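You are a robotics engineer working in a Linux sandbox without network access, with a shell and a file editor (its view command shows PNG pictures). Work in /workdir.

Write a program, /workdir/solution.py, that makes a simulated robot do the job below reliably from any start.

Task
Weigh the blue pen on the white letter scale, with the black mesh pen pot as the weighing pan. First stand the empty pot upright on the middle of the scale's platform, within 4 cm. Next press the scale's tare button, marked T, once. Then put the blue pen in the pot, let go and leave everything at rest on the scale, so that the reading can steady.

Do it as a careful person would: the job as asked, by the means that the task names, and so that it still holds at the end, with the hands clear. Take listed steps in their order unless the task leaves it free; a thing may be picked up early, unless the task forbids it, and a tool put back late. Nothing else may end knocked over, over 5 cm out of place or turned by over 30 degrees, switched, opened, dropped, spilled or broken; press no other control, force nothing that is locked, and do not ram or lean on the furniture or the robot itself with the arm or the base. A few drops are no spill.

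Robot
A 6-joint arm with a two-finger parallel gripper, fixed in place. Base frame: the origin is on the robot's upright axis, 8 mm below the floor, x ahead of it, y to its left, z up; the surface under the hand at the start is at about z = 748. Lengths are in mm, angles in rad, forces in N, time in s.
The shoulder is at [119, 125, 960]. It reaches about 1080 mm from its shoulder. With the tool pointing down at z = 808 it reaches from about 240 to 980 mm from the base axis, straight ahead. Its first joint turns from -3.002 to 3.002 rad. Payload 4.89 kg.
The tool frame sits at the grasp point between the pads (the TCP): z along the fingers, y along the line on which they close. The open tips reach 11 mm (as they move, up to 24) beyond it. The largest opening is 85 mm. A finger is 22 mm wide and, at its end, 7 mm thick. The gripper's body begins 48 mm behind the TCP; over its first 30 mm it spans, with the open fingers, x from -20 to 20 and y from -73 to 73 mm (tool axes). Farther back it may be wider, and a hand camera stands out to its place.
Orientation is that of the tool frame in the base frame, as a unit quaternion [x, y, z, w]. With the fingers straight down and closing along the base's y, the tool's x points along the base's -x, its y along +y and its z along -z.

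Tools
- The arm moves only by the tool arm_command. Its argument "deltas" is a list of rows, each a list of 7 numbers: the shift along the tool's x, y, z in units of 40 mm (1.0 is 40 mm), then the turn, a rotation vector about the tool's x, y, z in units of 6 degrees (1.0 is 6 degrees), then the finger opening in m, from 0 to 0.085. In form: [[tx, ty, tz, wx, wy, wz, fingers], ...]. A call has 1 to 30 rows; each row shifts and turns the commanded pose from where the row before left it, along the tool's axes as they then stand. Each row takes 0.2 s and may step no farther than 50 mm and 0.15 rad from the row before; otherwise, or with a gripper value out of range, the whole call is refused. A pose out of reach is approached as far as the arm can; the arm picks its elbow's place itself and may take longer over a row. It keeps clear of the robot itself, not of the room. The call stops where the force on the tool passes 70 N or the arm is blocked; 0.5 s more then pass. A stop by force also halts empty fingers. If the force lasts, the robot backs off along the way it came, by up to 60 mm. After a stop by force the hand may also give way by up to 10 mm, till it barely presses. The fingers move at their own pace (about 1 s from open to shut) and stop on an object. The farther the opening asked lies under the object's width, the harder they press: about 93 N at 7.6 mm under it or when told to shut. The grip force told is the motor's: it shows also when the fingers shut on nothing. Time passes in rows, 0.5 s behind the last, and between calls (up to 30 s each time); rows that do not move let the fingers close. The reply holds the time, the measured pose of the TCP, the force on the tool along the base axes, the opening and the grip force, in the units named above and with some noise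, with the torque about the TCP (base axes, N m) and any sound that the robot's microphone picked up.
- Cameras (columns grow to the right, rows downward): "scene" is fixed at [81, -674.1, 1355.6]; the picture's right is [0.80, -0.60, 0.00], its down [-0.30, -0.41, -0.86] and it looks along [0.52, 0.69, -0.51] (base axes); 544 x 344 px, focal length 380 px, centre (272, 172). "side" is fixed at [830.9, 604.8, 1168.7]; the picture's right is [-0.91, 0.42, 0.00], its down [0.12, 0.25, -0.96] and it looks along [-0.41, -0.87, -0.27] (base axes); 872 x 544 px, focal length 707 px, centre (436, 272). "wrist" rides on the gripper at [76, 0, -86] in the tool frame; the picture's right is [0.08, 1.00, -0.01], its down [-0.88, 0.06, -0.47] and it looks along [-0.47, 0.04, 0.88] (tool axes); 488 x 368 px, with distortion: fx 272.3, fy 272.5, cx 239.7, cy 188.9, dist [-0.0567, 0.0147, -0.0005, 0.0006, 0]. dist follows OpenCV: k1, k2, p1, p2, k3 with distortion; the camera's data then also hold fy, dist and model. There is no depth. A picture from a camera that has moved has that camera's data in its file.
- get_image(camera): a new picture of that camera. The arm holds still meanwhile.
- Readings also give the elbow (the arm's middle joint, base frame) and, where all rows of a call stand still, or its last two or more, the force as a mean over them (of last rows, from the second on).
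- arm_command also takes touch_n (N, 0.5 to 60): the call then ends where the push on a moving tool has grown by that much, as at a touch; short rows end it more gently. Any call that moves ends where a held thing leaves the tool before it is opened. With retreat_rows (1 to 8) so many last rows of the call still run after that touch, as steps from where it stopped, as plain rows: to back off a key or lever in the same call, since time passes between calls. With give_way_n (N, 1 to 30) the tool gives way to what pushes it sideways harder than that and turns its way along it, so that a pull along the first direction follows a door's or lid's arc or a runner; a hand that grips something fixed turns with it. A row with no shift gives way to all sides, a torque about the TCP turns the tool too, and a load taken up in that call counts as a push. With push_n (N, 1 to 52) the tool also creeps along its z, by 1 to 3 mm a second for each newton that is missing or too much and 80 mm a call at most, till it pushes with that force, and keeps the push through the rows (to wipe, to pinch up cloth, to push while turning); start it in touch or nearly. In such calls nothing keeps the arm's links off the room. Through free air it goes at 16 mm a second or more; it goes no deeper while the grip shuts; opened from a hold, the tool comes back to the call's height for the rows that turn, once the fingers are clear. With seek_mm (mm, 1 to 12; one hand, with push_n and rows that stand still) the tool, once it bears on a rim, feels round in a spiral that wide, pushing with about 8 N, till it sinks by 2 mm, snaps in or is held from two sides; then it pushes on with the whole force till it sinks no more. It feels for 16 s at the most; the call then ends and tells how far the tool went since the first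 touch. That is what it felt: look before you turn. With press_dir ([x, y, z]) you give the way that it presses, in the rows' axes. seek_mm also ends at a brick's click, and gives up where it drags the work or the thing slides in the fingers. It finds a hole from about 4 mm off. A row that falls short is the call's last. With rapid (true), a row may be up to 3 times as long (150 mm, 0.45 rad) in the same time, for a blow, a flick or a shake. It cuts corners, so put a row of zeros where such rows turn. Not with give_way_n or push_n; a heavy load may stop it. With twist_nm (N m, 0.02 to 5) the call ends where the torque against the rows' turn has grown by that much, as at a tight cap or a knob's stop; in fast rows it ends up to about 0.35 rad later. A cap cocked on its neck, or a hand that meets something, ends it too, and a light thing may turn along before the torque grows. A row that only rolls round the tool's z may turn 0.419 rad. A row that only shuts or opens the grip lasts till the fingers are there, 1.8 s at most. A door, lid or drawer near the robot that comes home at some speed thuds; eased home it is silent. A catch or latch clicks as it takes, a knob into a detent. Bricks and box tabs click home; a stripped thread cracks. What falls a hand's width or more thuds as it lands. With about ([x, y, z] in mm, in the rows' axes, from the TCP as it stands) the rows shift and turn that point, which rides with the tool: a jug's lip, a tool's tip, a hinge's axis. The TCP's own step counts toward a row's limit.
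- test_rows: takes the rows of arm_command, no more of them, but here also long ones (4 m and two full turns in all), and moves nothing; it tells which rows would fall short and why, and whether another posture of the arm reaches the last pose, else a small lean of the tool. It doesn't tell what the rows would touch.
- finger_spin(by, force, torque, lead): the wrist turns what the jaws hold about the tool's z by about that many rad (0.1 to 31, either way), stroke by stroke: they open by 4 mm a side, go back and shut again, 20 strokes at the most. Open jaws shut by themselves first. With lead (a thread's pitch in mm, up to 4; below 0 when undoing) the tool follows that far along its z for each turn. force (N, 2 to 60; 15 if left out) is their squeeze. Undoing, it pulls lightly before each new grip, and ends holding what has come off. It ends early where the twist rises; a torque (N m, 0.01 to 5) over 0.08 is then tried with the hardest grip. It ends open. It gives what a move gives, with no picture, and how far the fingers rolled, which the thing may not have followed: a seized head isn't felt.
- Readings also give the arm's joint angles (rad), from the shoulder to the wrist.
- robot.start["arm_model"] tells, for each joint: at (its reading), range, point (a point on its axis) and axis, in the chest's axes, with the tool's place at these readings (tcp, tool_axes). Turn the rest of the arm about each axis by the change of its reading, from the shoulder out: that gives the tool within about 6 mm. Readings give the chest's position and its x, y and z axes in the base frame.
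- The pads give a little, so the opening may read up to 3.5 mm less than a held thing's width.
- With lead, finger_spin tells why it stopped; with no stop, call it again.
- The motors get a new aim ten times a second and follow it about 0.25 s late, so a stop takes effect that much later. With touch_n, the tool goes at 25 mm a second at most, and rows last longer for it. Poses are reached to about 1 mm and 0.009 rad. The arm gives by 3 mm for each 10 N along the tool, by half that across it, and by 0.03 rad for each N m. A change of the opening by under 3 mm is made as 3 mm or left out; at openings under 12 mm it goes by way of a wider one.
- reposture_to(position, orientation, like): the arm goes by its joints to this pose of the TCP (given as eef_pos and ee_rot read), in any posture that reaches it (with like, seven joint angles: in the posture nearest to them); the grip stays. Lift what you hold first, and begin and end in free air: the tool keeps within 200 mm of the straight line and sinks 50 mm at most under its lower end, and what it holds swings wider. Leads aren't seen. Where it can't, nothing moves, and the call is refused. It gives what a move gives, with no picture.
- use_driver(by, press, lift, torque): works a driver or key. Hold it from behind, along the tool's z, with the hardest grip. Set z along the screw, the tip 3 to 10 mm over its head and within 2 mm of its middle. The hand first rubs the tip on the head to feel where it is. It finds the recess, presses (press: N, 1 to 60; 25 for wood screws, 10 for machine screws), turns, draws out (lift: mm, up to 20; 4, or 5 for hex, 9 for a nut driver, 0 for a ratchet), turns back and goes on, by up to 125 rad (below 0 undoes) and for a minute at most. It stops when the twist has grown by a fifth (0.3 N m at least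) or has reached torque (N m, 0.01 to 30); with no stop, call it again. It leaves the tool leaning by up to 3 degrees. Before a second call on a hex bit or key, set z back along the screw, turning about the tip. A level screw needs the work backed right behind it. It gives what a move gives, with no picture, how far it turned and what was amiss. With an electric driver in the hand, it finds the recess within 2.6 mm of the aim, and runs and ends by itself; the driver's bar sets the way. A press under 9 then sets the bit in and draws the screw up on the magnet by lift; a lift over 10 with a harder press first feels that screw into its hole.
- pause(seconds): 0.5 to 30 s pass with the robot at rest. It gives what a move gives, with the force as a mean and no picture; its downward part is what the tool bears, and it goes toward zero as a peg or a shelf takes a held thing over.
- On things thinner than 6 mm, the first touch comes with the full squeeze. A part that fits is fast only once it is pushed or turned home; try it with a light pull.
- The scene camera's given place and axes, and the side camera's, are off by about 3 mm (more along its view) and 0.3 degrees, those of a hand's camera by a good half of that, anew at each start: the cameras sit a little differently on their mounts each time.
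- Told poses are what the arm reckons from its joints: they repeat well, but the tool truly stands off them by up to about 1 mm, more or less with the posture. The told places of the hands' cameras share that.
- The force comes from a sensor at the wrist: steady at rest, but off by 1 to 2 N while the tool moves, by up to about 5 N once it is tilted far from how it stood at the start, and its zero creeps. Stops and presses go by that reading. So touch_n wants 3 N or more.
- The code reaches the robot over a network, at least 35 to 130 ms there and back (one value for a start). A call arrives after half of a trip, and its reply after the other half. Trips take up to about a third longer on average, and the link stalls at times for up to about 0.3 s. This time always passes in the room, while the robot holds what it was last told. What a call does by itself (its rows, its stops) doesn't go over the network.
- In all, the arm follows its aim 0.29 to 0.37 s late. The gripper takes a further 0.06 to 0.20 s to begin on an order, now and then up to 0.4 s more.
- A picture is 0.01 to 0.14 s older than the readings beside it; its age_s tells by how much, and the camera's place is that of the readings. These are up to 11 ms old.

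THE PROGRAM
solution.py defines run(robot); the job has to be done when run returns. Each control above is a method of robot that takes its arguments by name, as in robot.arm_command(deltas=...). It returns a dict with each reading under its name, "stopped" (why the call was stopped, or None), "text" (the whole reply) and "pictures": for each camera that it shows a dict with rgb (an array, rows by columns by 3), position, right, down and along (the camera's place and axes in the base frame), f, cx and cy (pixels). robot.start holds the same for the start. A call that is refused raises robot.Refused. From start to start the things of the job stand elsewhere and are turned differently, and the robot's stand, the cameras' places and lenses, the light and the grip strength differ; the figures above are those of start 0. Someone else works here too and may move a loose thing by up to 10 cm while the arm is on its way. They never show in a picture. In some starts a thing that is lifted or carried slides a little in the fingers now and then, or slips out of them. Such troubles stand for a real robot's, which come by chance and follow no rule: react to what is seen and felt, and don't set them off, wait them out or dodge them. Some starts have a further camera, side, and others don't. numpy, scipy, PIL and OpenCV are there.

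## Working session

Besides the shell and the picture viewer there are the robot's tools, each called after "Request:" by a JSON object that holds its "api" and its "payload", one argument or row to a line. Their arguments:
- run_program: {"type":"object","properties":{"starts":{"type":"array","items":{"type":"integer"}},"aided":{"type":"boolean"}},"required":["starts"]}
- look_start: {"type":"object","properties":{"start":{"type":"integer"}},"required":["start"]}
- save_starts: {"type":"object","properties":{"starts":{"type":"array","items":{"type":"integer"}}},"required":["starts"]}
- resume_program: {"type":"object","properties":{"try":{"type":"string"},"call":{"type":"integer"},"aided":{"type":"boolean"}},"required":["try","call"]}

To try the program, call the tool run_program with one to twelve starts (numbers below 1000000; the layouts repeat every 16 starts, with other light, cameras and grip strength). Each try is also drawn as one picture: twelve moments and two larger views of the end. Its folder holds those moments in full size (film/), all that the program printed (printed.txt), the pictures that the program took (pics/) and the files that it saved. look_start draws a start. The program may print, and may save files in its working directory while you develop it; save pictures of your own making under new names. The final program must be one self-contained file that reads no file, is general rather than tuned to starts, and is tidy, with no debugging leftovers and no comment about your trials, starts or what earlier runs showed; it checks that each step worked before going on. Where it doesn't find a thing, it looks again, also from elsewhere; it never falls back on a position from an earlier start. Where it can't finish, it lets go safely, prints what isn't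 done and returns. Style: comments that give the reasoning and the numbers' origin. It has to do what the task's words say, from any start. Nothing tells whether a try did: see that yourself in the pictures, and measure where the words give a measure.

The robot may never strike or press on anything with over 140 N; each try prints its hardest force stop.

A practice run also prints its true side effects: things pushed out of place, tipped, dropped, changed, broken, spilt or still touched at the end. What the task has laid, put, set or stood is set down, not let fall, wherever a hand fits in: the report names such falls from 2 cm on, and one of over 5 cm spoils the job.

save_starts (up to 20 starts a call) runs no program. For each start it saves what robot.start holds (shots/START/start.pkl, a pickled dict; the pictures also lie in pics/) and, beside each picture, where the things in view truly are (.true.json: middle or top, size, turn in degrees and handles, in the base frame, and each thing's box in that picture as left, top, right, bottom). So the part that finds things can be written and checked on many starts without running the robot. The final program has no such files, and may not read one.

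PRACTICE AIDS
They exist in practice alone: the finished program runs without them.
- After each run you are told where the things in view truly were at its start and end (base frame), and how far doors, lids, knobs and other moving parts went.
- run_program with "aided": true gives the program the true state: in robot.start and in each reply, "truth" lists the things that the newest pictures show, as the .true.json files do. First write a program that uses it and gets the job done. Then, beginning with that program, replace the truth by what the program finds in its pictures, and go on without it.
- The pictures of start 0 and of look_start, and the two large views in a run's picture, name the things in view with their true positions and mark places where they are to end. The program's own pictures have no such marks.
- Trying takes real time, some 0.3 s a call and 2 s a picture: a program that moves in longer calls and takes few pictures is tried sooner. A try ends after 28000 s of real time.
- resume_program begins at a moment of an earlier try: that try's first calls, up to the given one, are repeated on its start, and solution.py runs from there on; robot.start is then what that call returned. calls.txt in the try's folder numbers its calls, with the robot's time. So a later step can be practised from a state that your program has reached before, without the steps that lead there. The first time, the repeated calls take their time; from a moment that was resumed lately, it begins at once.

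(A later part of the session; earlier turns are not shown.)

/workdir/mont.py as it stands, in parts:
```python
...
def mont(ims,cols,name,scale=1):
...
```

View /tmp/m_scene.png

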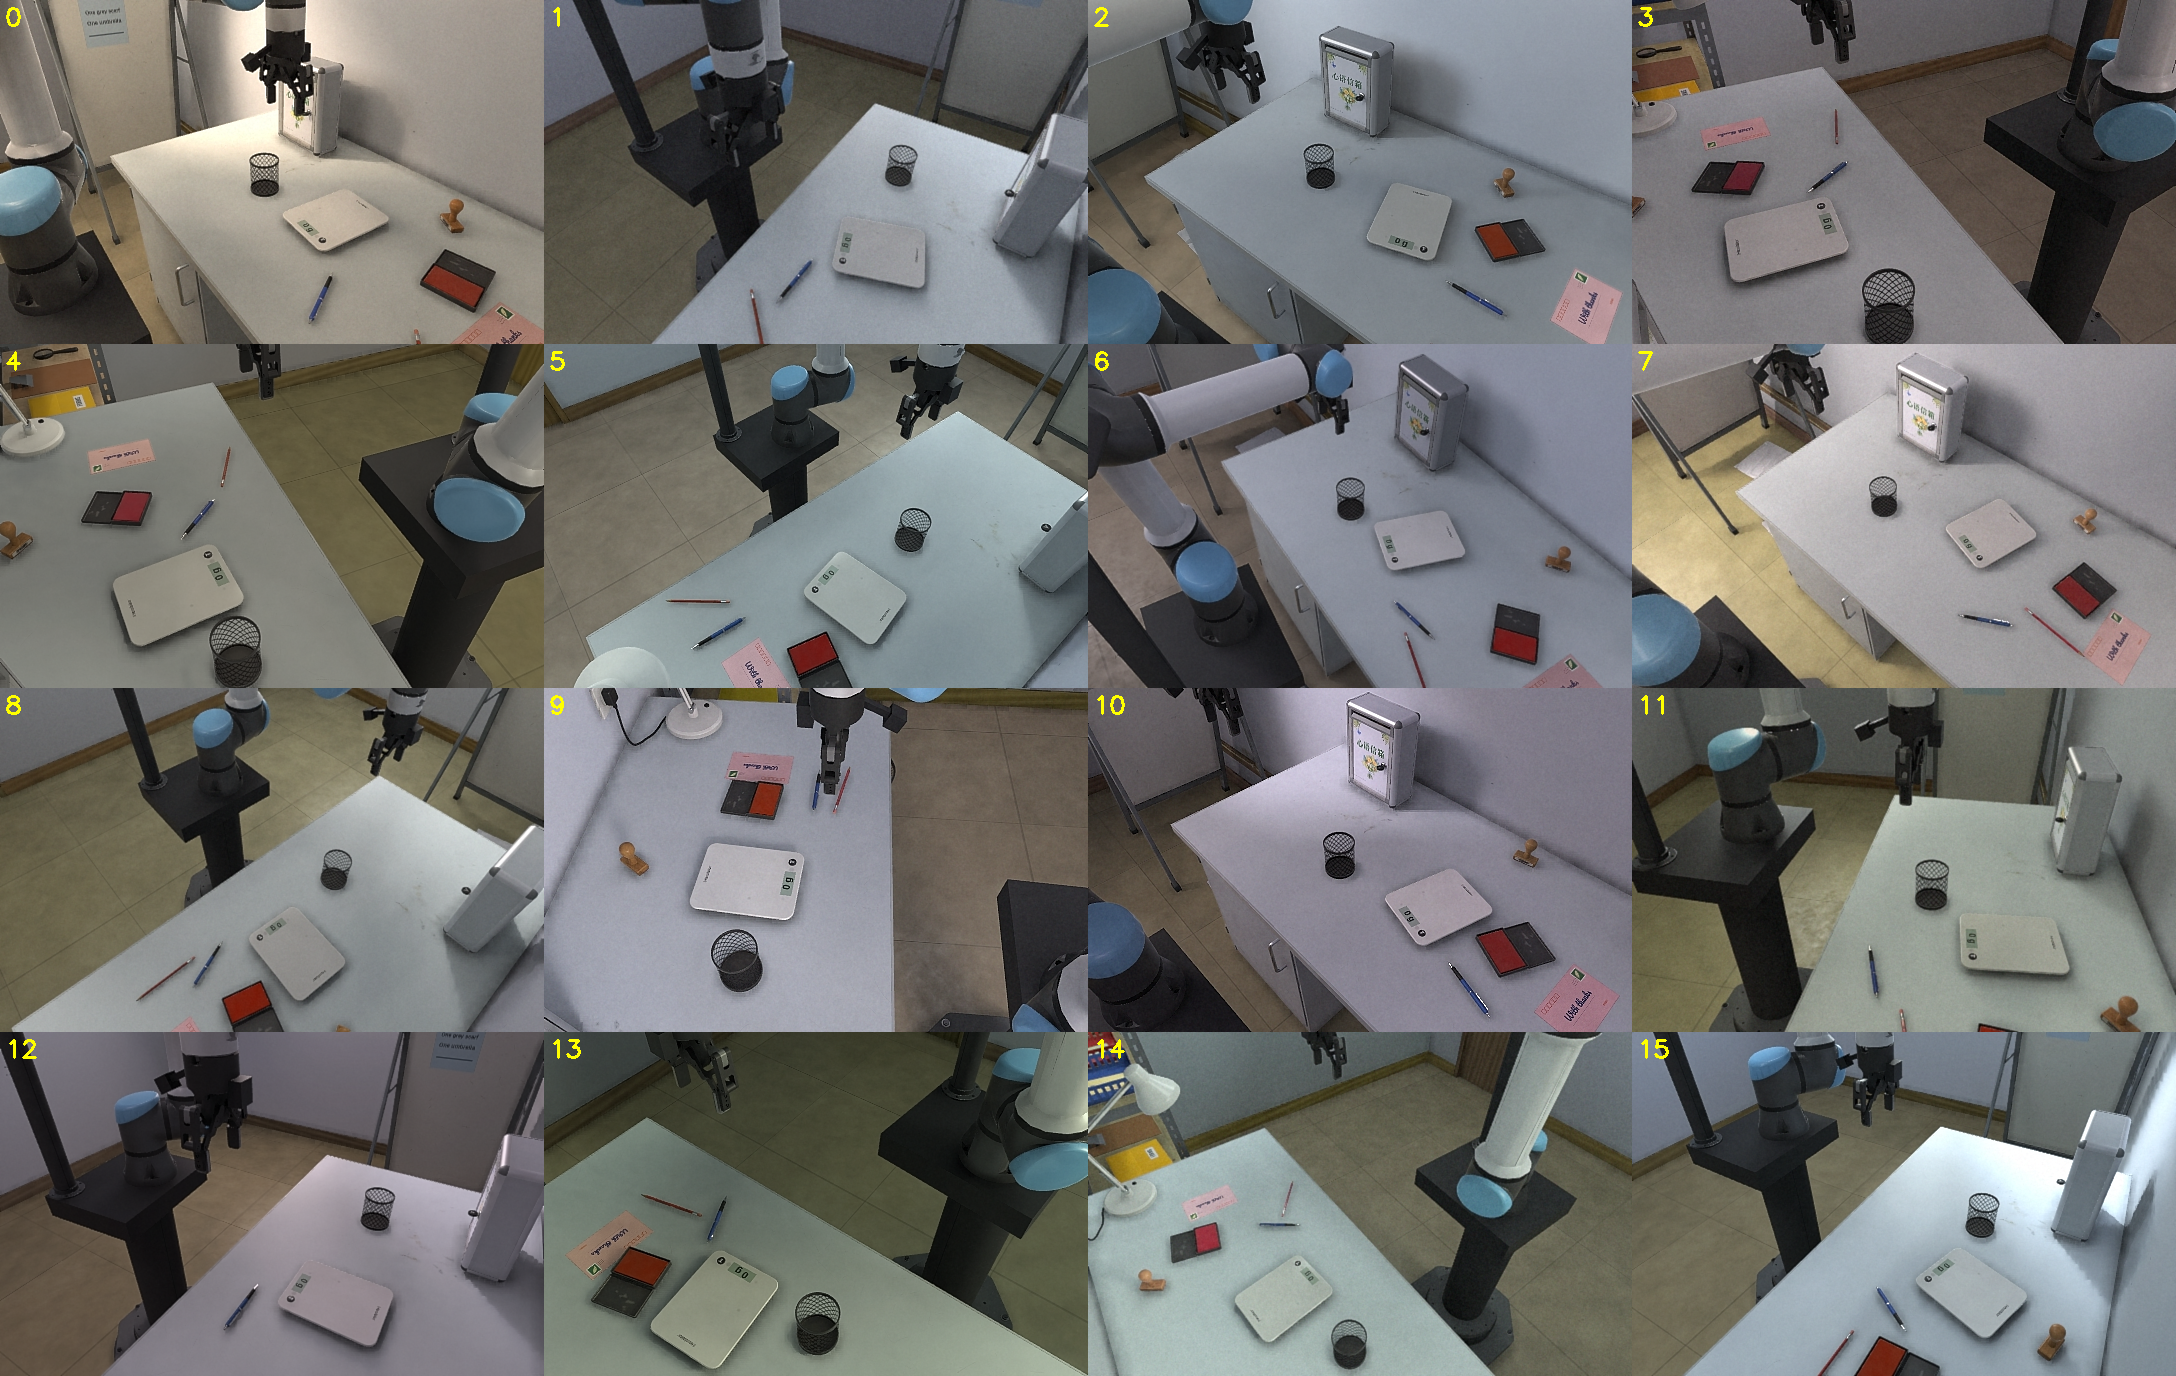

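View /tmp/m_wrist.png

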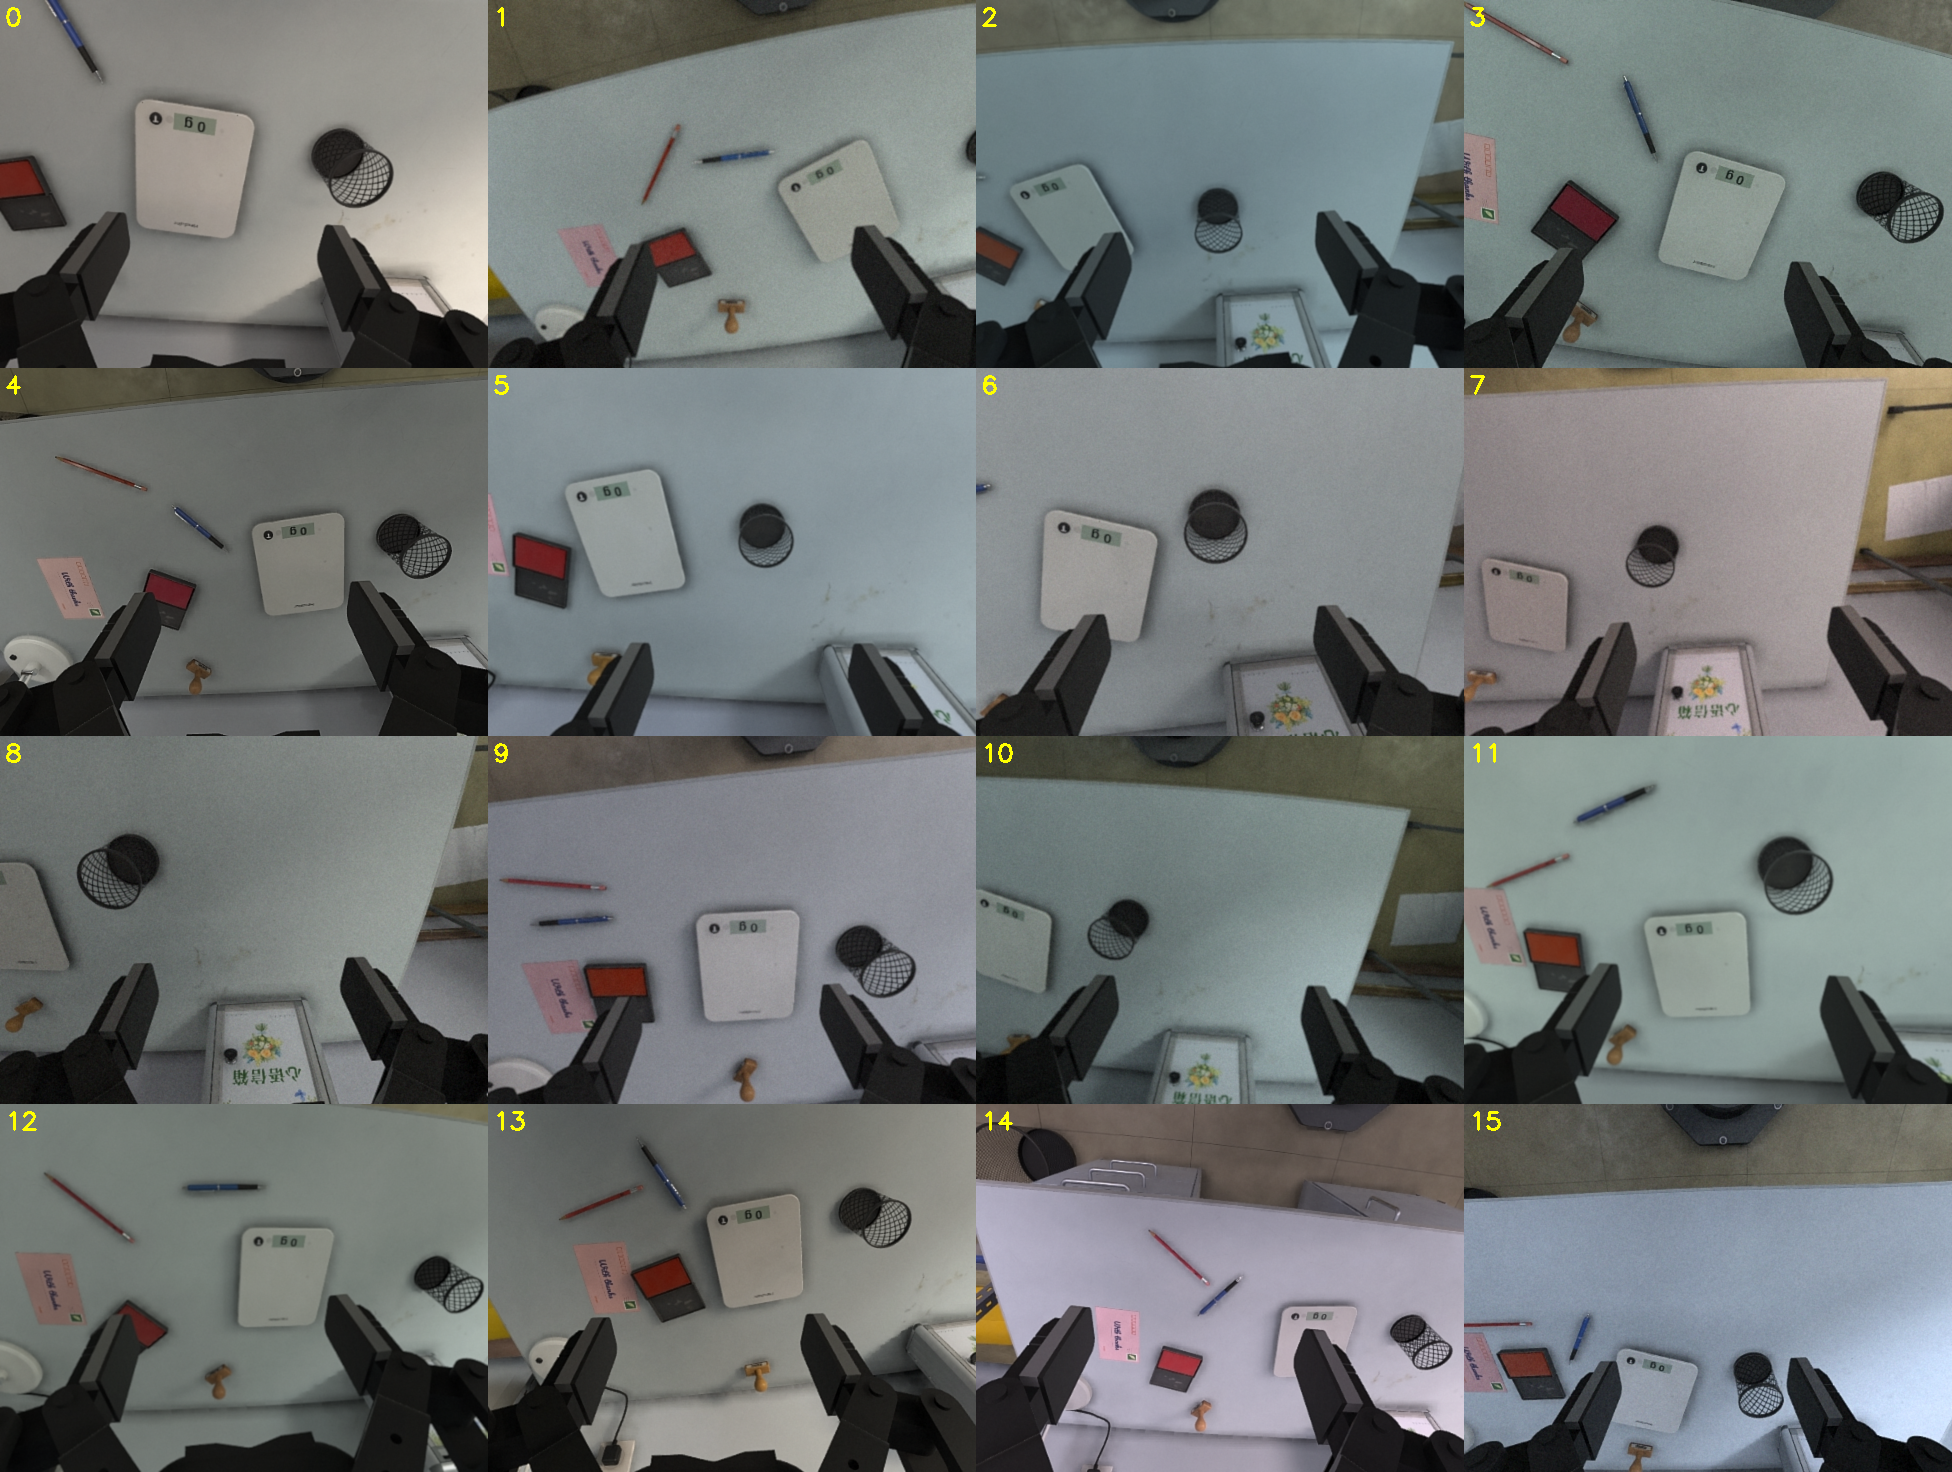

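View /tmp/m_side.png

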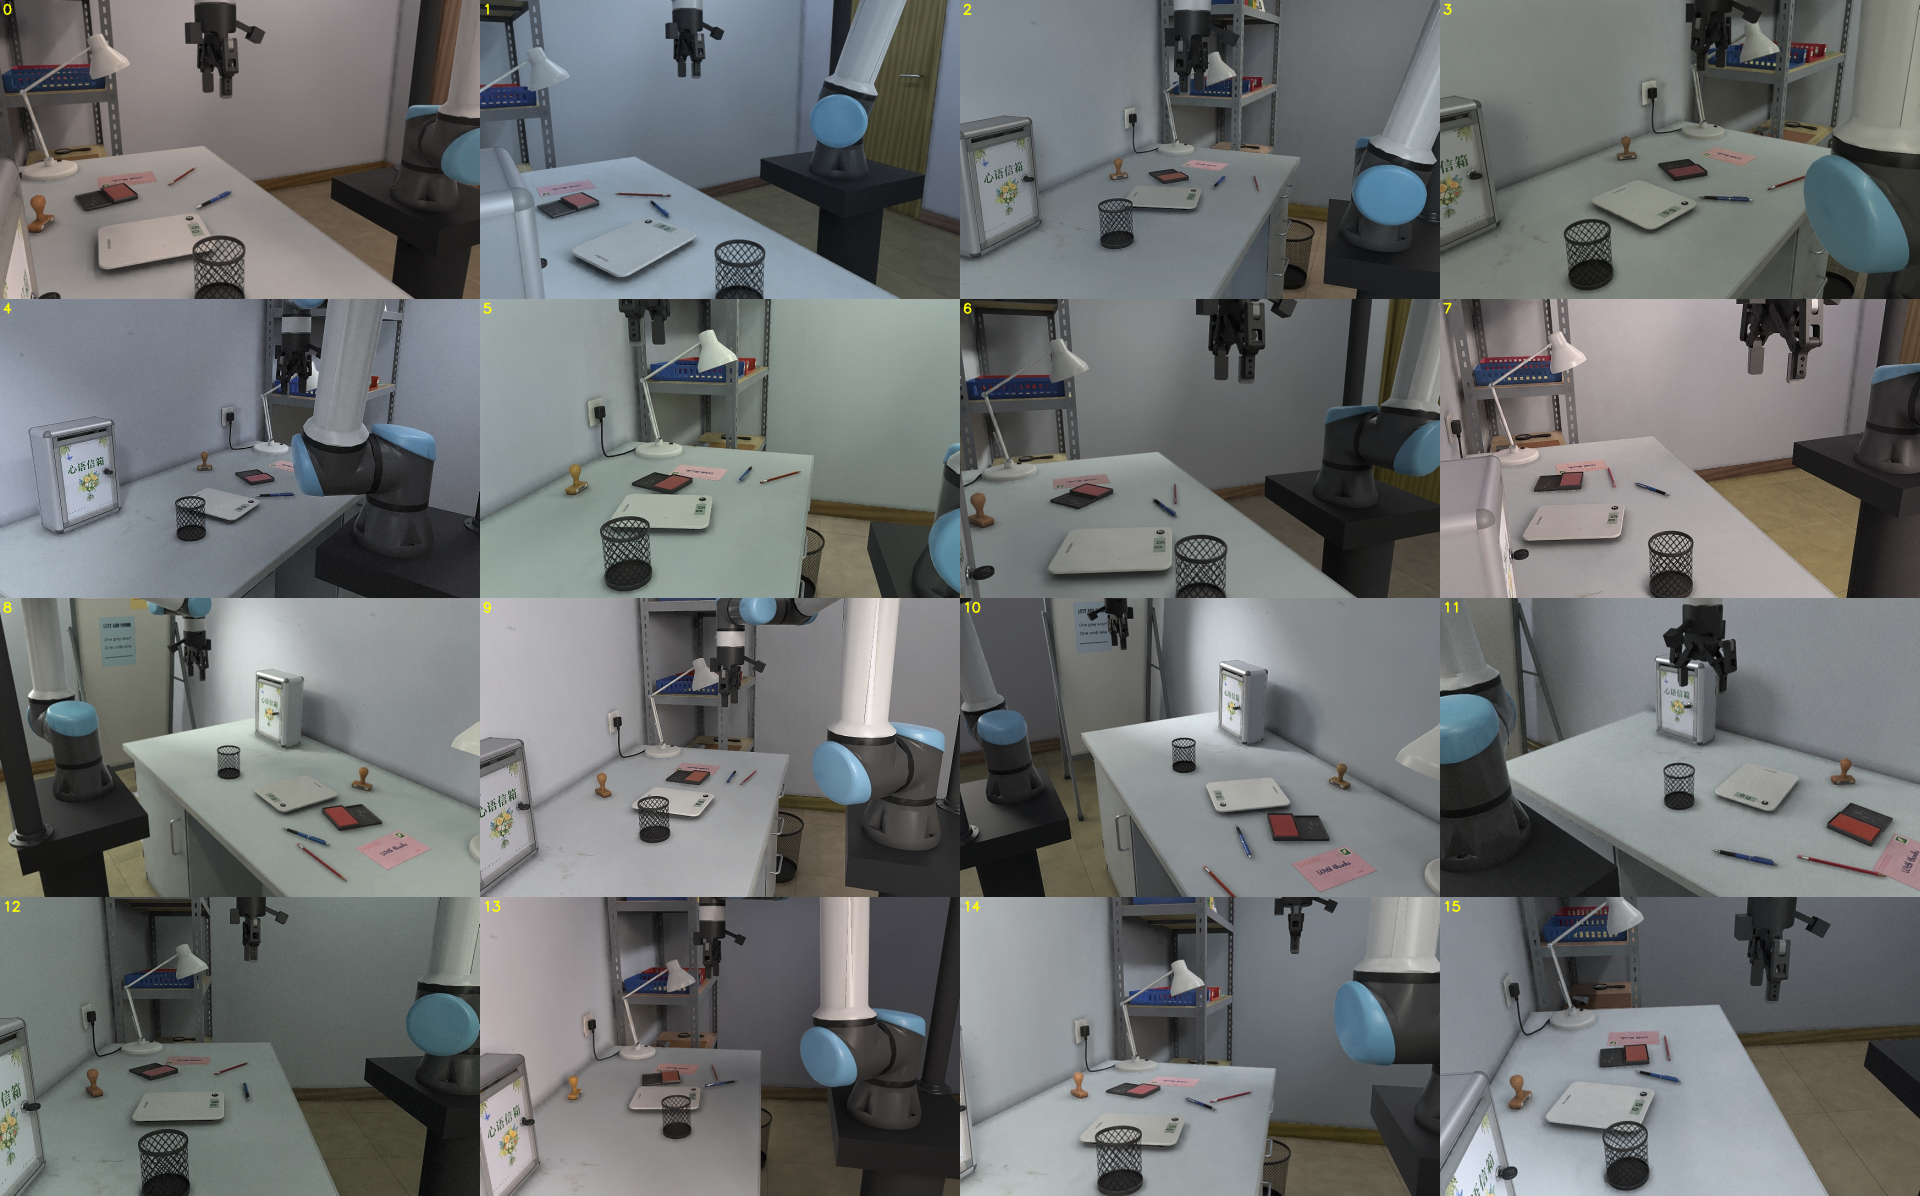

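```bash
cd /workdir; cat > tr.py <<'E'
import json,glob,pickle
def truth(n):
    T={}
    for f in glob.glob(f'shots/{n}/pics/*.true.json'):
        for t in json.load(open(f))['things']: T[t['name']]=t
    return T
def start(n): return pickle.load(open(f'shots/{n}/start.pkl','rb'))
if __name__=='__main__':
  for n in range(20):
    T=truth(n)
    print(n,start(n)['eef_pos'])
    for k,t in T.items():
        print('   ',k,t.get('centre',t.get('top')),t.get('size'),t.get('yaw'),t.get('tilt'),t.get('foot_top_z'),t.get('handles'))
E
python3 tr.py
```

```text
0 [556.3, -84.2, 1077.3]
    pen pot [625.0, 89.0, 799.0] [82.0, 82.0, 101.0] -83.0 0 [748.0, 849.0] None
    letter scale pan [696.0, -148.0, 767.0] [150.0, 144.0] -95.0 None None None
    letter scale tare button [585.0, -195.0, 768.0] None None None None [[585.0, -195.0, 769.0]]
    pen [480.0, -307.0, 753.0] [146.0, 13.0, 10.0] 27.0 0 [748.0, 759.0] None
    letter scale [678.0, -146.0, 758.0] [175.0, 226.0, 19.0] -95.0 0 [748.0, 767.0] None
    black key [873.0, 187.0, 895.0] [41.0, 24.0, 6.0] -1.0 2 [891.0, 899.0] None
1 [408.1, -183.6, 1057.8]
    pen pot [514.0, 254.0, 750.0] [78.0, 78.0, 95.0] -1.0 0 [703.0, 798.0] None
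    letter scale pan [624.0, 0.0, 720.0] [142.0, 136.0] -64.0 None None None
    letter scale tare button [557.0, -92.0, 721.0] None None None None [[557.0, -92.0, 723.0]]
    pen [496.0, -194.0, 708.0] [138.0, 12.0, 10.0] -87.0 0 [703.0, 713.0] None
    pencil [503.0, -320.0, 707.0] [166.0, 7.0, 7.0] -34.0 0 [703.0, 710.0] None
    letter scale [609.0, -8.0, 712.0] [165.0, 213.0, 17.0] -64.0 0 [703.0, 720.0] None
2 [455.3, 118.4, 1131.6]
    pen pot [662.0, 101.0, 788.0] [82.0, 82.0, 100.0] -36.0 0 [738.0, 839.0] None
    letter scale pan [679.0, -192.0, 757.0] [150.0, 143.0] -78.0 None None None
    letter scale tare button [586.0, -269.0, 758.0] None None None None [[586.0, -269.0, 759.0]]
    pen [543.0, -418.0, 743.0] [146.0, 13.0, 10.0] 87.0 0 [738.0, 749.0] None
3 [514.1, -258.6, 1036.1]
    pen pot [600.0, 55.0, 739.0] [78.0, 78.0, 95.0] 65.0 0 [691.0, 787.0] None
    letter scale pan [681.0, -219.0, 709.0] [142.0, 136.0] -103.0 None None None
    letter scale tare button [571.0, -249.0, 710.0] None None None None [[571.0, -249.0, 711.0]]
    pen [507.0, -346.0, 696.0] [138.0, 12.0, 10.0] 22.0 0 [691.0, 701.0] None
    letter scale [664.0, -216.0, 700.0] [165.0, 214.0, 18.0] -103.0 0 [691.0, 709.0] None
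    ink pad [693.0, -465.0, 699.0] [104.0, 132.0, 14.0] -128.0 0 [691.0, 706.0] None
    pencil [391.0, -527.0, 695.0] [166.0, 7.0, 7.0] -117.0 0 [691.0, 699.0] None
4 [407.3, -183.8, 1049.6]
    pen pot [549.0, 82.0, 733.0] [77.0, 77.0, 94.0] 97.0 0 [686.0, 780.0] None
    letter scale pan [624.0, -96.0, 703.0] [140.0, 134.0] -85.0 None None None
    letter scale tare button [530.0, -158.0, 704.0] None None None None [[530.0, -158.0, 705.0]]
    pen [519.0, -279.0, 690.0] [136.0, 12.0, 10.0] 42.0 0 [686.0, 695.0] None
    letter scale [607.0, -98.0, 694.0] [163.0, 211.0, 17.0] -85.0 0 [686.0, 703.0] None
    pencil [406.0, -431.0, 689.0] [153.0, 7.0, 7.0] -115.0 0 [686.0, 692.0] None
5 [558.7, -40.5, 1164.0]
    pen pot [608.0, -9.0, 795.0] [83.0, 83.0, 102.0] 132.0 0 [744.0, 846.0] None
    letter scale pan [647.0, -257.0, 763.0] [152.0, 145.0] -81.0 None None None
    letter scale tare button [550.0, -330.0, 764.0] None None None None [[550.0, -330.0, 766.0]]
    pen [471.0, -584.0, 749.0] [147.0, 13.0, 10.0] -98.0 0 [744.0, 755.0] None
6 [458.9, 199.4, 1111.9]
    pen pot [512.0, 207.0, 793.0] [83.0, 83.0, 101.0] 90.0 0 [743.0, 844.0] None
    letter scale pan [642.0, -1.0, 761.0] [151.0, 145.0] -105.0 None None None
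    letter scale tare button [523.0, -28.0, 762.0] None None None None [[523.0, -28.0, 764.0]]
    pen [472.0, -203.0, 748.0] [147.0, 13.0, 10.0] -78.0 0 [743.0, 753.0] None
    black key [813.0, 267.0, 890.0] [42.0, 24.0, 6.0] 4.0 2 [886.0, 894.0] None
    letterbox lock [830.0, 260.0, 890.0] None None None None None
    letter scale [624.0, 3.0, 752.0] [176.0, 228.0, 19.0] -105.0 0 [743.0, 761.0] None
    letterbox door [817.0, 329.0, 885.0] None None None None [[803.0, 266.0, 890.0]]
7 [528.4, 188.1, 1057.1]
    pen pot [638.0, 84.0, 718.0] [74.0, 74.0, 91.0] 14.0 0 [673.0, 764.0] None
    letter scale pan [770.0, -208.0, 690.0] [136.0, 130.0] -109.0 None None None
    letter scale tare button [661.0, -225.0, 691.0] None None None None [[661.0, -225.0, 692.0]]
    pen [536.0, -326.0, 678.0] [132.0, 11.0, 9.0] 118.0 0 [673.0, 682.0] None
    black key [879.0, 101.0, 806.0] [37.0, 22.0, 5.0] -2.0 2 [802.0, 809.0] None
    letterbox door [889.0, 156.0, 801.0] None None None None [[871.0, 101.0, 806.0]]
8 [512.7, 224.7, 1021.6]
    pen pot [545.0, 60.0, 747.0] [78.0, 78.0, 95.0] 81.0 0 [699.0, 795.0] None
    letter scale pan [659.0, -185.0, 717.0] [142.0, 136.0] -92.0 None None None
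    letter scale tare button [556.0, -234.0, 718.0] None None None None [[556.0, -234.0, 719.0]]
    pen [522.0, -374.0, 704.0] [138.0, 12.0, 10.0] 113.0 0 [699.0, 709.0] None
    black key [845.0, 200.0, 838.0] [39.0, 23.0, 5.0] 2.0 2 [834.0, 841.0] None
    letterbox door [852.0, 258.0, 833.0] None None None None [[836.0, 200.0, 838.0]]
    letterbox [896.0, 259.0, 841.0] [209.0, 97.0, 284.0] -88.0 0 [699.0, 983.0] None
9 [491.2, -243.1, 1012.6]
    pen pot [630.0, -16.0, 744.0] [77.0, 77.0, 94.0] 136.0 0 [697.0, 791.0] None
    letter scale pan [674.0, -209.0, 714.0] [140.0, 135.0] -91.0 None None None
    letter scale tare button [573.0, -260.0, 715.0] None None None None [[573.0, -260.0, 717.0]]
    pen [551.0, -488.0, 702.0] [136.0, 12.0, 10.0] -89.0 0 [697.0, 706.0] None
    letter scale [657.0, -209.0, 705.0] [163.0, 211.0, 17.0] -91.0 0 [697.0, 714.0] None
    pencil [492.0, -498.0, 700.0] [155.0, 7.0, 7.0] -98.0 0 [697.0, 704.0] None
    ink pad [698.0, -438.0, 704.0] [105.0, 129.0, 15.0] -93.0 0 [697.0, 711.0] None
10 [469.6, 212.4, 1155.8]
    pen pot [614.0, 18.0, 787.0] [83.0, 83.0, 101.0] -178.0 0 [736.0, 838.0] None
    letter scale pan [707.0, -270.0, 755.0] [151.0, 145.0] -108.0 None None None
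    letter scale tare button [587.0, -290.0, 756.0] None None None None [[587.0, -290.0, 758.0]]
    pen [553.0, -445.0, 741.0] [147.0, 13.0, 10.0] 71.0 0 [736.0, 747.0] None
11 [479.1, -122.6, 996.0]
    pen pot [511.0, -36.0, 718.0] [75.0, 75.0, 92.0] -146.0 0 [672.0, 764.0] None
    letter scale pan [713.0, -151.0, 689.0] [137.0, 132.0] -83.0 None None None
    letter scale tare button [622.0, -214.0, 690.0] None None None None [[622.0, -214.0, 691.0]]
    pen [436.0, -274.0, 677.0] [134.0, 12.0, 9.0] 112.0 0 [672.0, 682.0] None
    letter scale [696.0, -153.0, 681.0] [160.0, 207.0, 17.0] -83.0 0 [672.0, 689.0] None
    pencil [535.0, -429.0, 676.0] [161.0, 7.0, 7.0] -70.0 0 [672.0, 679.0] None
12 [482.5, -265.5, 1073.9]
    pen pot [693.0, 177.0, 747.0] [78.0, 78.0, 96.0] -81.0 0 [699.0, 794.0] None
    letter scale pan [693.0, -154.0, 716.0] [142.0, 137.0] -95.0 None None None
    letter scale tare button [587.0, -199.0, 717.0] None None None None [[587.0, -199.0, 719.0]]
    pen [496.0, -249.0, 704.0] [139.0, 12.0, 10.0] 87.0 0 [699.0, 709.0] None
    pencil [513.0, -470.0, 703.0] [167.0, 7.0, 7.0] -138.0 0 [699.0, 706.0] None
    letter scale [675.0, -153.0, 708.0] [166.0, 215.0, 18.0] -95.0 0 [699.0, 716.0] None
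13 [509.6, -315.0, 1050.2]
    pen pot [549.0, -48.0, 717.0] [74.0, 74.0, 90.0] 178.0 0 [671.0, 762.0] None
    letter scale pan [652.0, -221.0, 688.0] [134.0, 129.0] -79.0 None None None
    letter scale tare button [568.0, -289.0, 689.0] None None None None [[568.0, -289.0, 690.0]]
    pen [498.0, -384.0, 676.0] [131.0, 11.0, 9.0] -148.0 0 [671.0, 681.0] None
    letter scale [636.0, -224.0, 680.0] [156.0, 203.0, 17.0] -79.0 0 [671.0, 688.0] None
    pencil [542.0, -490.0, 675.0] [153.0, 7.0, 7.0] -70.0 0 [671.0, 678.0] None
    ink pad [710.0, -388.0, 678.0] [99.0, 128.0, 14.0] -68.0 0 [671.0, 685.0] None
14 [334.5, -405.5, 1087.3]
    pen pot [603.0, 80.0, 722.0] [75.0, 75.0, 92.0] -10.0 0 [676.0, 767.0] None
    letter scale pan [678.0, -130.0, 693.0] [137.0, 131.0] -83.0 None None None
    letter scale tare button [588.0, -193.0, 694.0] None None None None [[588.0, -193.0, 695.0]]
    pen [566.0, -353.0, 680.0] [133.0, 11.0, 9.0] 144.0 0 [676.0, 685.0] None
    pencil [493.0, -439.0, 679.0] [155.0, 7.0, 7.0] -130.0 0 [676.0, 683.0] None
15 [466.7, -79.9, 981.2]
    pen pot [713.0, 10.0, 716.0] [74.0, 74.0, 91.0] 135.0 0 [671.0, 762.0] None
    letter scale pan [785.0, -203.0, 687.0] [136.0, 130.0] -107.0 None None None
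    letter scale tare button [678.0, -224.0, 688.0] None None None None [[678.0, -224.0, 690.0]]
    pen [639.0, -325.0, 675.0] [132.0, 11.0, 9.0] -30.0 0 [671.0, 680.0] None
    letter scale [769.0, -199.0, 679.0] [158.0, 205.0, 17.0] -107.0 0 [671.0, 687.0] None
16 [448.7, 258.2, 1117.6]
    pen pot [625.0, 88.0, 799.0] [82.0, 82.0, 101.0] -83.0 0 [748.0, 849.0] None
    letter scale pan [696.0, -148.0, 767.0] [150.0, 144.0] -95.0 None None None
    letter scale tare button [585.0, -195.0, 768.0] None None None None [[585.0, -195.0, 769.0]]
    pen [480.0, -307.0, 753.0] [146.0, 13.0, 10.0] 27.0 0 [748.0, 759.0] None
17 [337.2, 373.2, 1059.4]
    pen pot [514.0, 254.0, 750.0] [78.0, 78.0, 95.0] -1.0 0 [703.0, 798.0] None
    letter scale pan [624.0, 0.0, 720.0] [142.0, 136.0] -64.0 None None None
    letter scale tare button [557.0, -92.0, 721.0] None None None None [[557.0, -92.0, 723.0]]
    pen [496.0, -194.0, 708.0] [138.0, 12.0, 10.0] -87.0 0 [703.0, 713.0] None
18 [586.9, -34.2, 1152.2]
    pen pot [662.0, 101.0, 788.0] [82.0, 82.0, 100.0] -36.0 0 [738.0, 839.0] None
    letter scale pan [679.0, -192.0, 757.0] [150.0, 143.0] -78.0 None None None
    letter scale tare button [586.0, -269.0, 758.0] None None None None [[586.0, -269.0, 759.0]]
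    pen [543.0, -418.0, 743.0] [146.0, 13.0, 10.0] 87.0 0 [738.0, 749.0] None
    black key [905.0, 120.0, 884.0] [41.0, 24.0, 6.0] -4.0 2 [881.0, 888.0] None
    letter scale [661.0, -196.0, 747.0] [174.0, 225.0, 18.0] -78.0 0 [738.0, 757.0] None
19 [442.1, -166.6, 1022.7]
    pen pot [600.0, 55.0, 739.0] [78.0, 78.0, 95.0] 65.0 0 [691.0, 787.0] None
    letter scale pan [681.0, -219.0, 709.0] [142.0, 136.0] -103.0 None None None
    letter scale tare button [571.0, -249.0, 710.0] None None None None [[571.0, -249.0, 711.0]]
    pen [507.0, -346.0, 696.0] [138.0, 12.0, 10.0] 22.0 0 [691.0, 701.0] None
    letter scale [664.0, -216.0, 700.0] [165.0, 214.0, 18.0] -103.0 0 [691.0, 709.0] None
```

```bash
cd /workdir; cat > /tmp/a.py <<'E'
import sys; sys.path.insert(0,'/workdir')
from tr import *; from mont import *
from scipy.spatial.transform import Rotation as Rot
ims=[]
def crop(n,cam,x0,y0,w,h,s):
    i=start(n)['pictures'][cam]['rgb'][y0:y0+h,x0:x0+w]
    i=(255*(i/255.)**0.65).astype(np.uint8)
    ims.append(cv2.resize(i,None,fx=s,fy=s,interpolation=cv2.INTER_CUBIC))
crop(0,'side',310,0,200,200,2.4);crop(11,'side',340,0,200,200,2.4);crop(9,'side',370,20,200,200,2.4)
crop(0,'wrist',125,85,160,160,3);crop(5,'side',190,380,160,160,3);crop(11,'side',480,400,160,144,3)
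mont(ims,3,'/tmp/a.png')
for n in range(20):
    s=start(n);p=s['pictures']['wrist'];R=Rot.from_quat(s['ee_rot']).as_matrix()
    print(n,(R.T@(p['position']-s['eef_pos'])).round(),(R.T@p['along']).round(2),(R.T@p['right']).round(2),p['f'],p['cx'],p['cy'],p['dist'][:2],list(s['pictures']),s['pictures']['scene']['f'],'dist' in s['pictures']['scene'], s['chest position'])
E
python3 /tmp/a.py
```

```text
0 [ 77.  -1. -87.] [-0.47  0.04  0.88] [ 0.08  1.   -0.01] 272.3 239.7 188.9 [-0.0567  0.0147] ['scene', 'wrist', 'side'] 380.4 False [0.1, 0.1, 960.1]
1 [ 82.  -2. -82.] [-0.43 -0.04  0.9 ] [-0.1  1.  -0. ] 277.4 238.1 178.3 [-0.0823  0.0035] ['scene', 'wrist', 'side'] 354.5 False [0.0, -0.0, 960.0]
2 [ 75.   4. -86.] [-0.43  0.    0.9 ] [-0.09  1.   -0.04] 267.5 251.2 182.1 [-0.0599  0.0015] ['scene', 'wrist', 'side'] 398.0 False [-0.1, -0.1, 959.9]
3 [ 76.   1. -82.] [-0.35  0.03  0.94] [ 0.07  1.   -0.01] 280.3 240.4 180.2 [-0.0756  0.0163] ['scene', 'wrist', 'side'] 472.6 False [-0.1, -0.1, 960.0]
4 [ 77.   4. -83.] [-0.45 -0.04  0.89] [-0.07  1.    0.  ] 266.1 246.4 178.6 [-0.0604  0.0218] ['scene', 'wrist', 'side'] 472.6 False [0.2, -0.1, 959.9]
5 [ 83.  -2. -84.] [-0.36 -0.01  0.93] [0.   1.   0.01] 276.6 253.3 189.5 [-0.0722  0.0327] ['scene', 'wrist', 'side'] 373.0 False [0.2, 0.0, 960.2]
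6 [ 76.  -1. -85.] [-0.37  0.06  0.93] [-0.    1.   -0.07] 285.4 251.6 176.0 [-0.0445  0.0171] ['scene', 'wrist', 'side'] 472.6 False [0.0, 0.1, 959.9]
7 [ 80.  -5. -83.] [-0.43 -0.01  0.9 ] [-0.07  1.   -0.02] 270.1 246.6 186.2 [-0.053   0.0194] ['scene', 'wrist', 'side'] 380.1 False [-0.0, -0.1, 960.0]
8 [ 79.  -3. -81.] [-0.5   0.03  0.87] [-0.01  1.   -0.03] 262.0 246.4 187.8 [-0.079  0.008] ['scene', 'wrist', 'side'] 352.7 False [-0.1, 0.1, 960.0]
9 [ 81.  -1. -88.] [-0.39  0.01  0.92] [-0.05  1.   -0.03] 268.0 240.4 192.8 [-0.0365  0.0158] ['scene', 'wrist', 'side'] 472.6 False [-0.0, 0.0, 960.0]
10 [ 79.   4. -84.] [-0.41 -0.02  0.91] [0.04 1.   0.03] 263.5 244.3 188.0 [-0.0773  0.0164] ['scene', 'wrist', 'side'] 402.6 False [0.0, -0.1, 960.0]
11 [ 81.  -2. -85.] [-0.43 -0.07  0.9 ] [0.01 1.   0.08] 288.5 235.8 177.2 [-0.0678  0.0353] ['scene', 'wrist', 'side'] 428.3 False [-0.0, 0.2, 959.8]
12 [ 77.  -4. -87.] [-0.51  0.05  0.86] [-0.05  0.99 -0.09] 275.0 235.7 178.9 [-0.0864  0.0125] ['scene', 'wrist', 'side'] 362.3 False [-0.0, -0.0, 960.1]
13 [ 83.  -1. -86.] [-0.5   0.07  0.86] [ 0.02  1.   -0.07] 277.8 239.1 177.9 [-0.0729  0.0051] ['scene', 'wrist', 'side'] 472.6 False [-0.1, -0.0, 960.2]
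14 [ 80.  -4. -82.] [-0.5   0.06  0.86] [ 0.12  0.99 -0.  ] 284.6 235.7 181.4 [-0.0741  0.0243] ['scene', 'wrist', 'side'] 369.3 False [-0.0, 0.2, 960.0]
15 [ 84.   2. -86.] [-0.39 -0.02  0.92] [-0.03  1.    0.01] 248.6 237.8 191.3 [-0.0736  0.036 ] ['scene', 'wrist', 'side'] 374.0 False [-0.0, -0.1, 959.9]
16 [ 83.  -7. -85.] [-0.47  0.06  0.88] [ 0.01  1.   -0.06] 252.9 241.9 181.4 [-0.0551  0.0281] ['scene', 'wrist', 'side'] 376.7 False [0.0, -0.2, 960.0]
17 [ 75.   5. -84.] [-0.48 -0.04  0.87] [0.03 1.   0.06] 259.1 247.2 179.6 [-0.073   0.0126] ['scene', 'wrist', 'side'] 472.6 False [-0.0, -0.2, 959.9]
18 [ 81.  -5. -86.] [-0.43  0.02  0.9 ] [-0.05  1.   -0.05] 253.7 249.1 189.8 [-0.0738  0.0268] ['scene', 'wrist', 'side'] 353.0 False [0.0, 0.2, 959.9]
19 [ 82.  -7. -87.] [-0.48  0.06  0.87] [ 0.1   1.   -0.01] 258.8 248.6 179.2 [-0.0393  0.009 ] ['scene', 'wrist', 'side'] 472.6 False [0.0, -0.1, 960.1]
```

View /tmp/a.png

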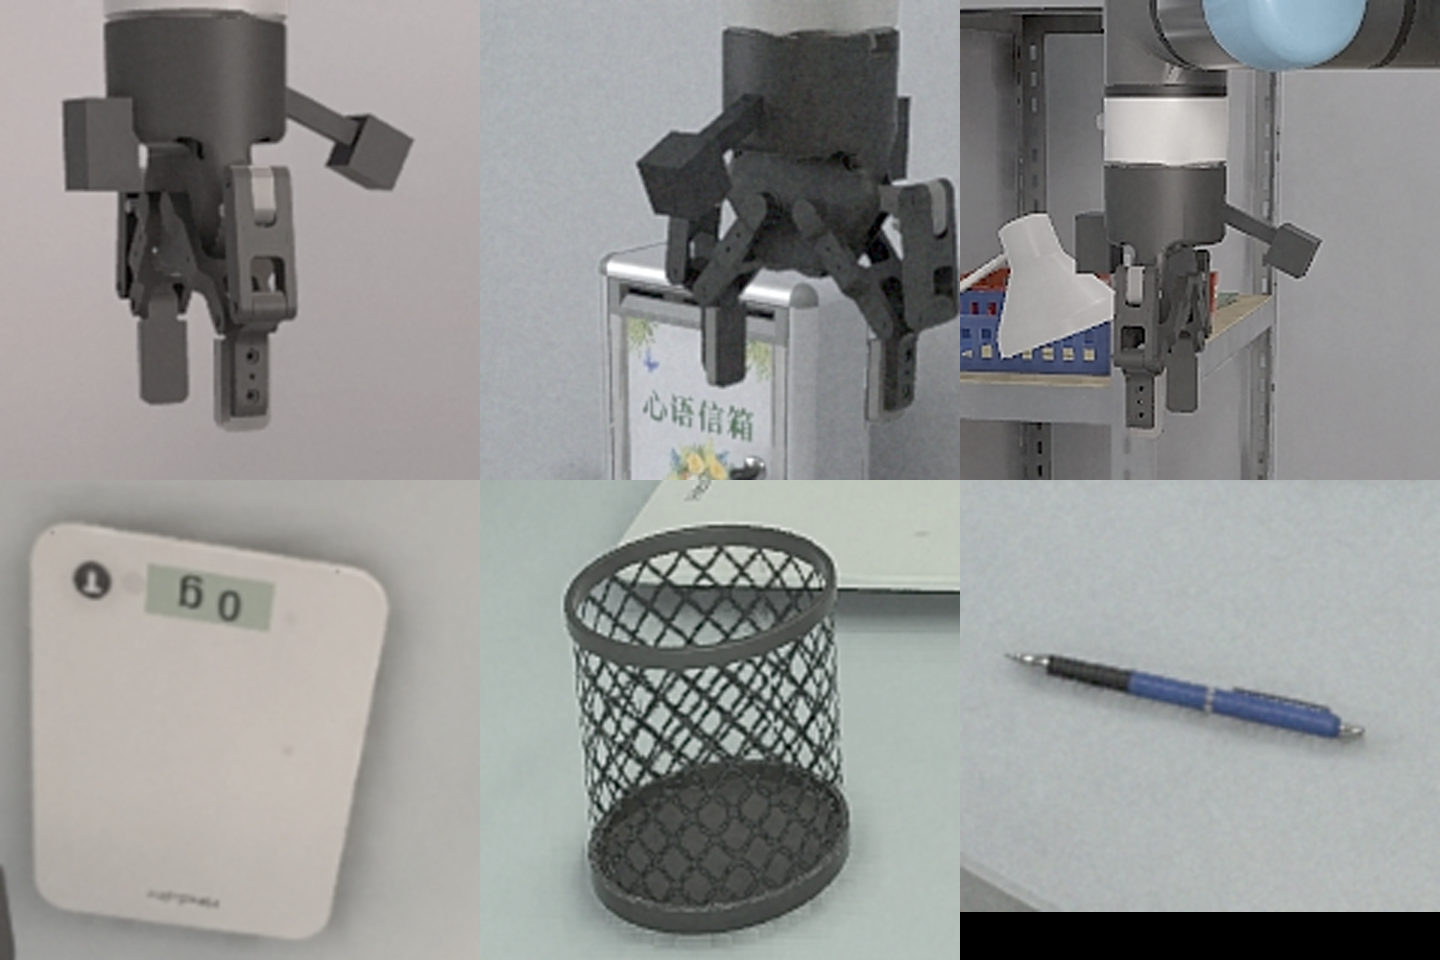

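```bash
cd /workdir; cat > solution.py <<'E'
import numpy as np, pickle
from scipy.spatial.transform import Rotation as Rot
UP=np.array([0,0,1.])
def unit(v): return np.asarray(v,float)/np.linalg.norm(v)
def hd(a): return np.array([np.cos(a),np.sin(a),0])
def att(h,lean=0):
    d=hd(h); z=-np.cos(lean)*UP+np.sin(lean)*d; x=np.sin(lean)*UP+np.cos(lean)*d
    return np.column_stack([x,np.cross(z,x),z])
class Arm:
    def __init__(s,robot):
        s.r=robot; s.T={}; s.take(robot.start); s.open=85; s.log=[]
        c=robot.start['pictures']['wrist']
        s.cp=s.R.T@(c['position']-s.p); s.ca=s.R.T@c['along']
    def take(s,r):
        s.last=r; s.p=np.array(r['eef_pos']); s.R=Rot.from_quat(r['ee_rot']).as_matrix()
        for t in (r.get('truth') or []): s.T[t['name']]=t
        return r
    def move(s,p=None,R=None,op=None,step=40,hold=0,**kw):
        p=s.p if p is None else np.array(p,float); R=s.R if R is None else R
        if op is not None: s.open=op
        w=Rot.from_matrix(s.R.T@R).as_rotvec()
        n=int(max(1,np.ceil(np.linalg.norm(p-s.p)/step),np.ceil(np.linalg.norm(w)/0.13)))
        rows=[];C=s.R.copy()
        for i in range(n):
            rows.append([*(C.T@(p-s.p)/n/40),*(w/n/np.radians(6)),s.open/1000]); C=C@Rot.from_rotvec(w/n).as_matrix()
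        rows+=[[0]*6+[s.open/1000]]*hold
        for i in range(0,len(rows),30):
            r=s.take(s.r.arm_command(deltas=[[float(v) for v in q] for q in rows[i:i+30]],**kw))
            if r['stopped']: break
        print('t',r['t'],'to',p.round(1),'err',(s.p-p).round(1),round(np.degrees(Rot.from_matrix(s.R.T@R).magnitude()),2),'F',r['wrist_force'],r['moment'],'gap',r['finger_gap'],r['gripper_force'],r['stopped'],list(r['pictures']),r.get('sound'))
        return r
    def pic(s,cam,tag):
        r=s.take(s.r.get_image(camera=cam))
        s.log.append(dict(tag=tag,cam=cam,pic=r['pictures'][cam],p=s.p,R=s.R,gap=r['finger_gap'],T=dict(s.T)))
        pickle.dump(s.log,open('log.pkl','wb'))
    def view(s,pt,dist,tag,h=np.pi,lean=0.3):
        R=att(h,lean); s.move(pt-R@s.ca*dist-R@s.cp,R); s.pic('wrist',tag)
def run(robot):
    a=Arm(robot); print(robot.start['truth'])
    T=a.T; z0=T['pen pot']['foot_top_z'][0]
    c=lambda n:np.array(T[n].get('centre',T[n].get('top')),float)
    a.view(c('pen'),380,'pen_far')
    a.view(c('letter scale pan')+[-30,-70,0],330,'scale1')
    a.view(c('letter scale pan')+[-30,90,0],330,'scale2')
    a.view(c('pen pot'),290,'pot1')
    D=T['pen pot']['size'][0]; top=T['pen pot']['foot_top_z'][1]; k=D/82
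    R=att(np.pi); off=np.array([0,D/2-1.5,0])
    g=c('pen pot')+off; g[2]=top+50
    a.move(g,R,40); a.pic('wrist','pot2')
    g=c('pen pot')+off; g[2]=top
    a.move(g,R,step=10,touch_n=6)
    r=a.move(op=0); print(r['text'])
    a.move(hold=3)
    a.pic('wrist','potheld0')
    a.move(g+[0,0,35],R,step=10,hold=3); a.pic('wrist','potheld1'); a.pic('side','potheld1')
    q=c('letter scale pan')+off; q[2]=g[2]+35
    a.move(q,R,step=25,hold=3); a.pic('wrist','potheld2'); a.pic('scene','potheld2')
    print(T['pen pot'])
    r=a.move(q-[0,0,25],R,step=1.5,touch_n=3); print(r['text'])
    a.move(hold=3);a.pic('wrist','potdown')
    a.move(op=30); a.move(a.p+[0,0,70],R,step=20); a.pic('wrist','potplaced')
    a.view(c('letter scale pan')+[-40,0,0],300,'scale3')
    b=c('letter scale tare button'); h=np.radians(T['letter scale pan']['yaw']-90); R=att(h)
    a.move(b+[0,0,150],R,0); a.move(b+[0,0,60],R); a.pic('wrist','btn1')
    a.move(b+[0,0,30],R,hold=3)
    for i in range(12):
        r=a.move(b+[0,0,29-i],R,hold=3)
        a.pic('wrist','press%d'%i); print(T['letter scale tare button'])
        if abs(r['wrist_force'][2])>7: break
    print(r['text'])
    a.move(b+[0,0,60],R); a.pic('wrist','btn2')
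    a.move(b+[0,0,170],R,60); a.pic('wrist','btn3')
    a.view(c('pen'),250,'pen1')
    pc=c('pen'); h=np.radians(T['pen']['yaw']); L=T['pen']['size'][0]
    if hd(h)@(unit((c('pen pot')-pc))+[-.8,0,0])<0: h+=np.pi
    d=hd(h); R=att(h,np.radians(42)); gp=pc-d*L*0.32
    corner=np.array([-11,0,24.])
    g=np.array([gp[0],gp[1],z0+1])-R@corner
    a.move(g+[0,0,130],R,30); a.move(g+[0,0,40],R); a.pic('wrist','pen2')
    a.move(g+[0,0,8],R,22)
    a.move(g-[0,0,8],R,step=1,touch_n=3); a.move(hold=3); a.pic('side','pentouch');a.pic('wrist','pentouch')
    a.move(a.p+[0,0,2],R,hold=3)
    a.move(op=0); a.move(hold=3)
    a.move(a.p+[0,0,30],R,step=10); a.pic('wrist','penheld1'); print(T['pen'])
    a.move(a.p+[0,0,150],R,step=30)
    R2=att(np.pi,np.radians(-30)); pt=R.T@(gp-g); dt=R.T@d; tip=pt+dt*L*.82
    P=c('pen pot'); ft=T['pen pot']['foot_top_z']
    a.move([a.p[0],a.p[1],ft[1]+170],R2); a.pic('wrist','penheld2');print(T['pen'])
    a.move(np.array([P[0]-5,P[1],ft[1]+20])-R2@tip,R2,step=30); a.pic('wrist','penover');a.pic('scene','penover');a.pic('side','penover');print(T['pen'])
    a.move(np.array([P[0]-20,P[1],ft[0]+20])-R2@tip,R2,step=10,touch_n=4)
    a.move(np.array([P[0]-20,P[1],ft[0]-3])-R2@tip,R2,step=1,touch_n=3); print('tip',a.p+a.R@tip,ft)
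    a.pic('wrist','penin');a.pic('side','penin');print(T['pen'])
    a.move(op=30); a.move(a.p+[0,0,20]-R2[:,2]*60,step=15); a.pic('wrist','released');print(T['pen'])
    a.view(c('letter scale pan')+[-30,0,0],350,'end'); a.pic('scene','end')
E
```

```text
(no output)
```

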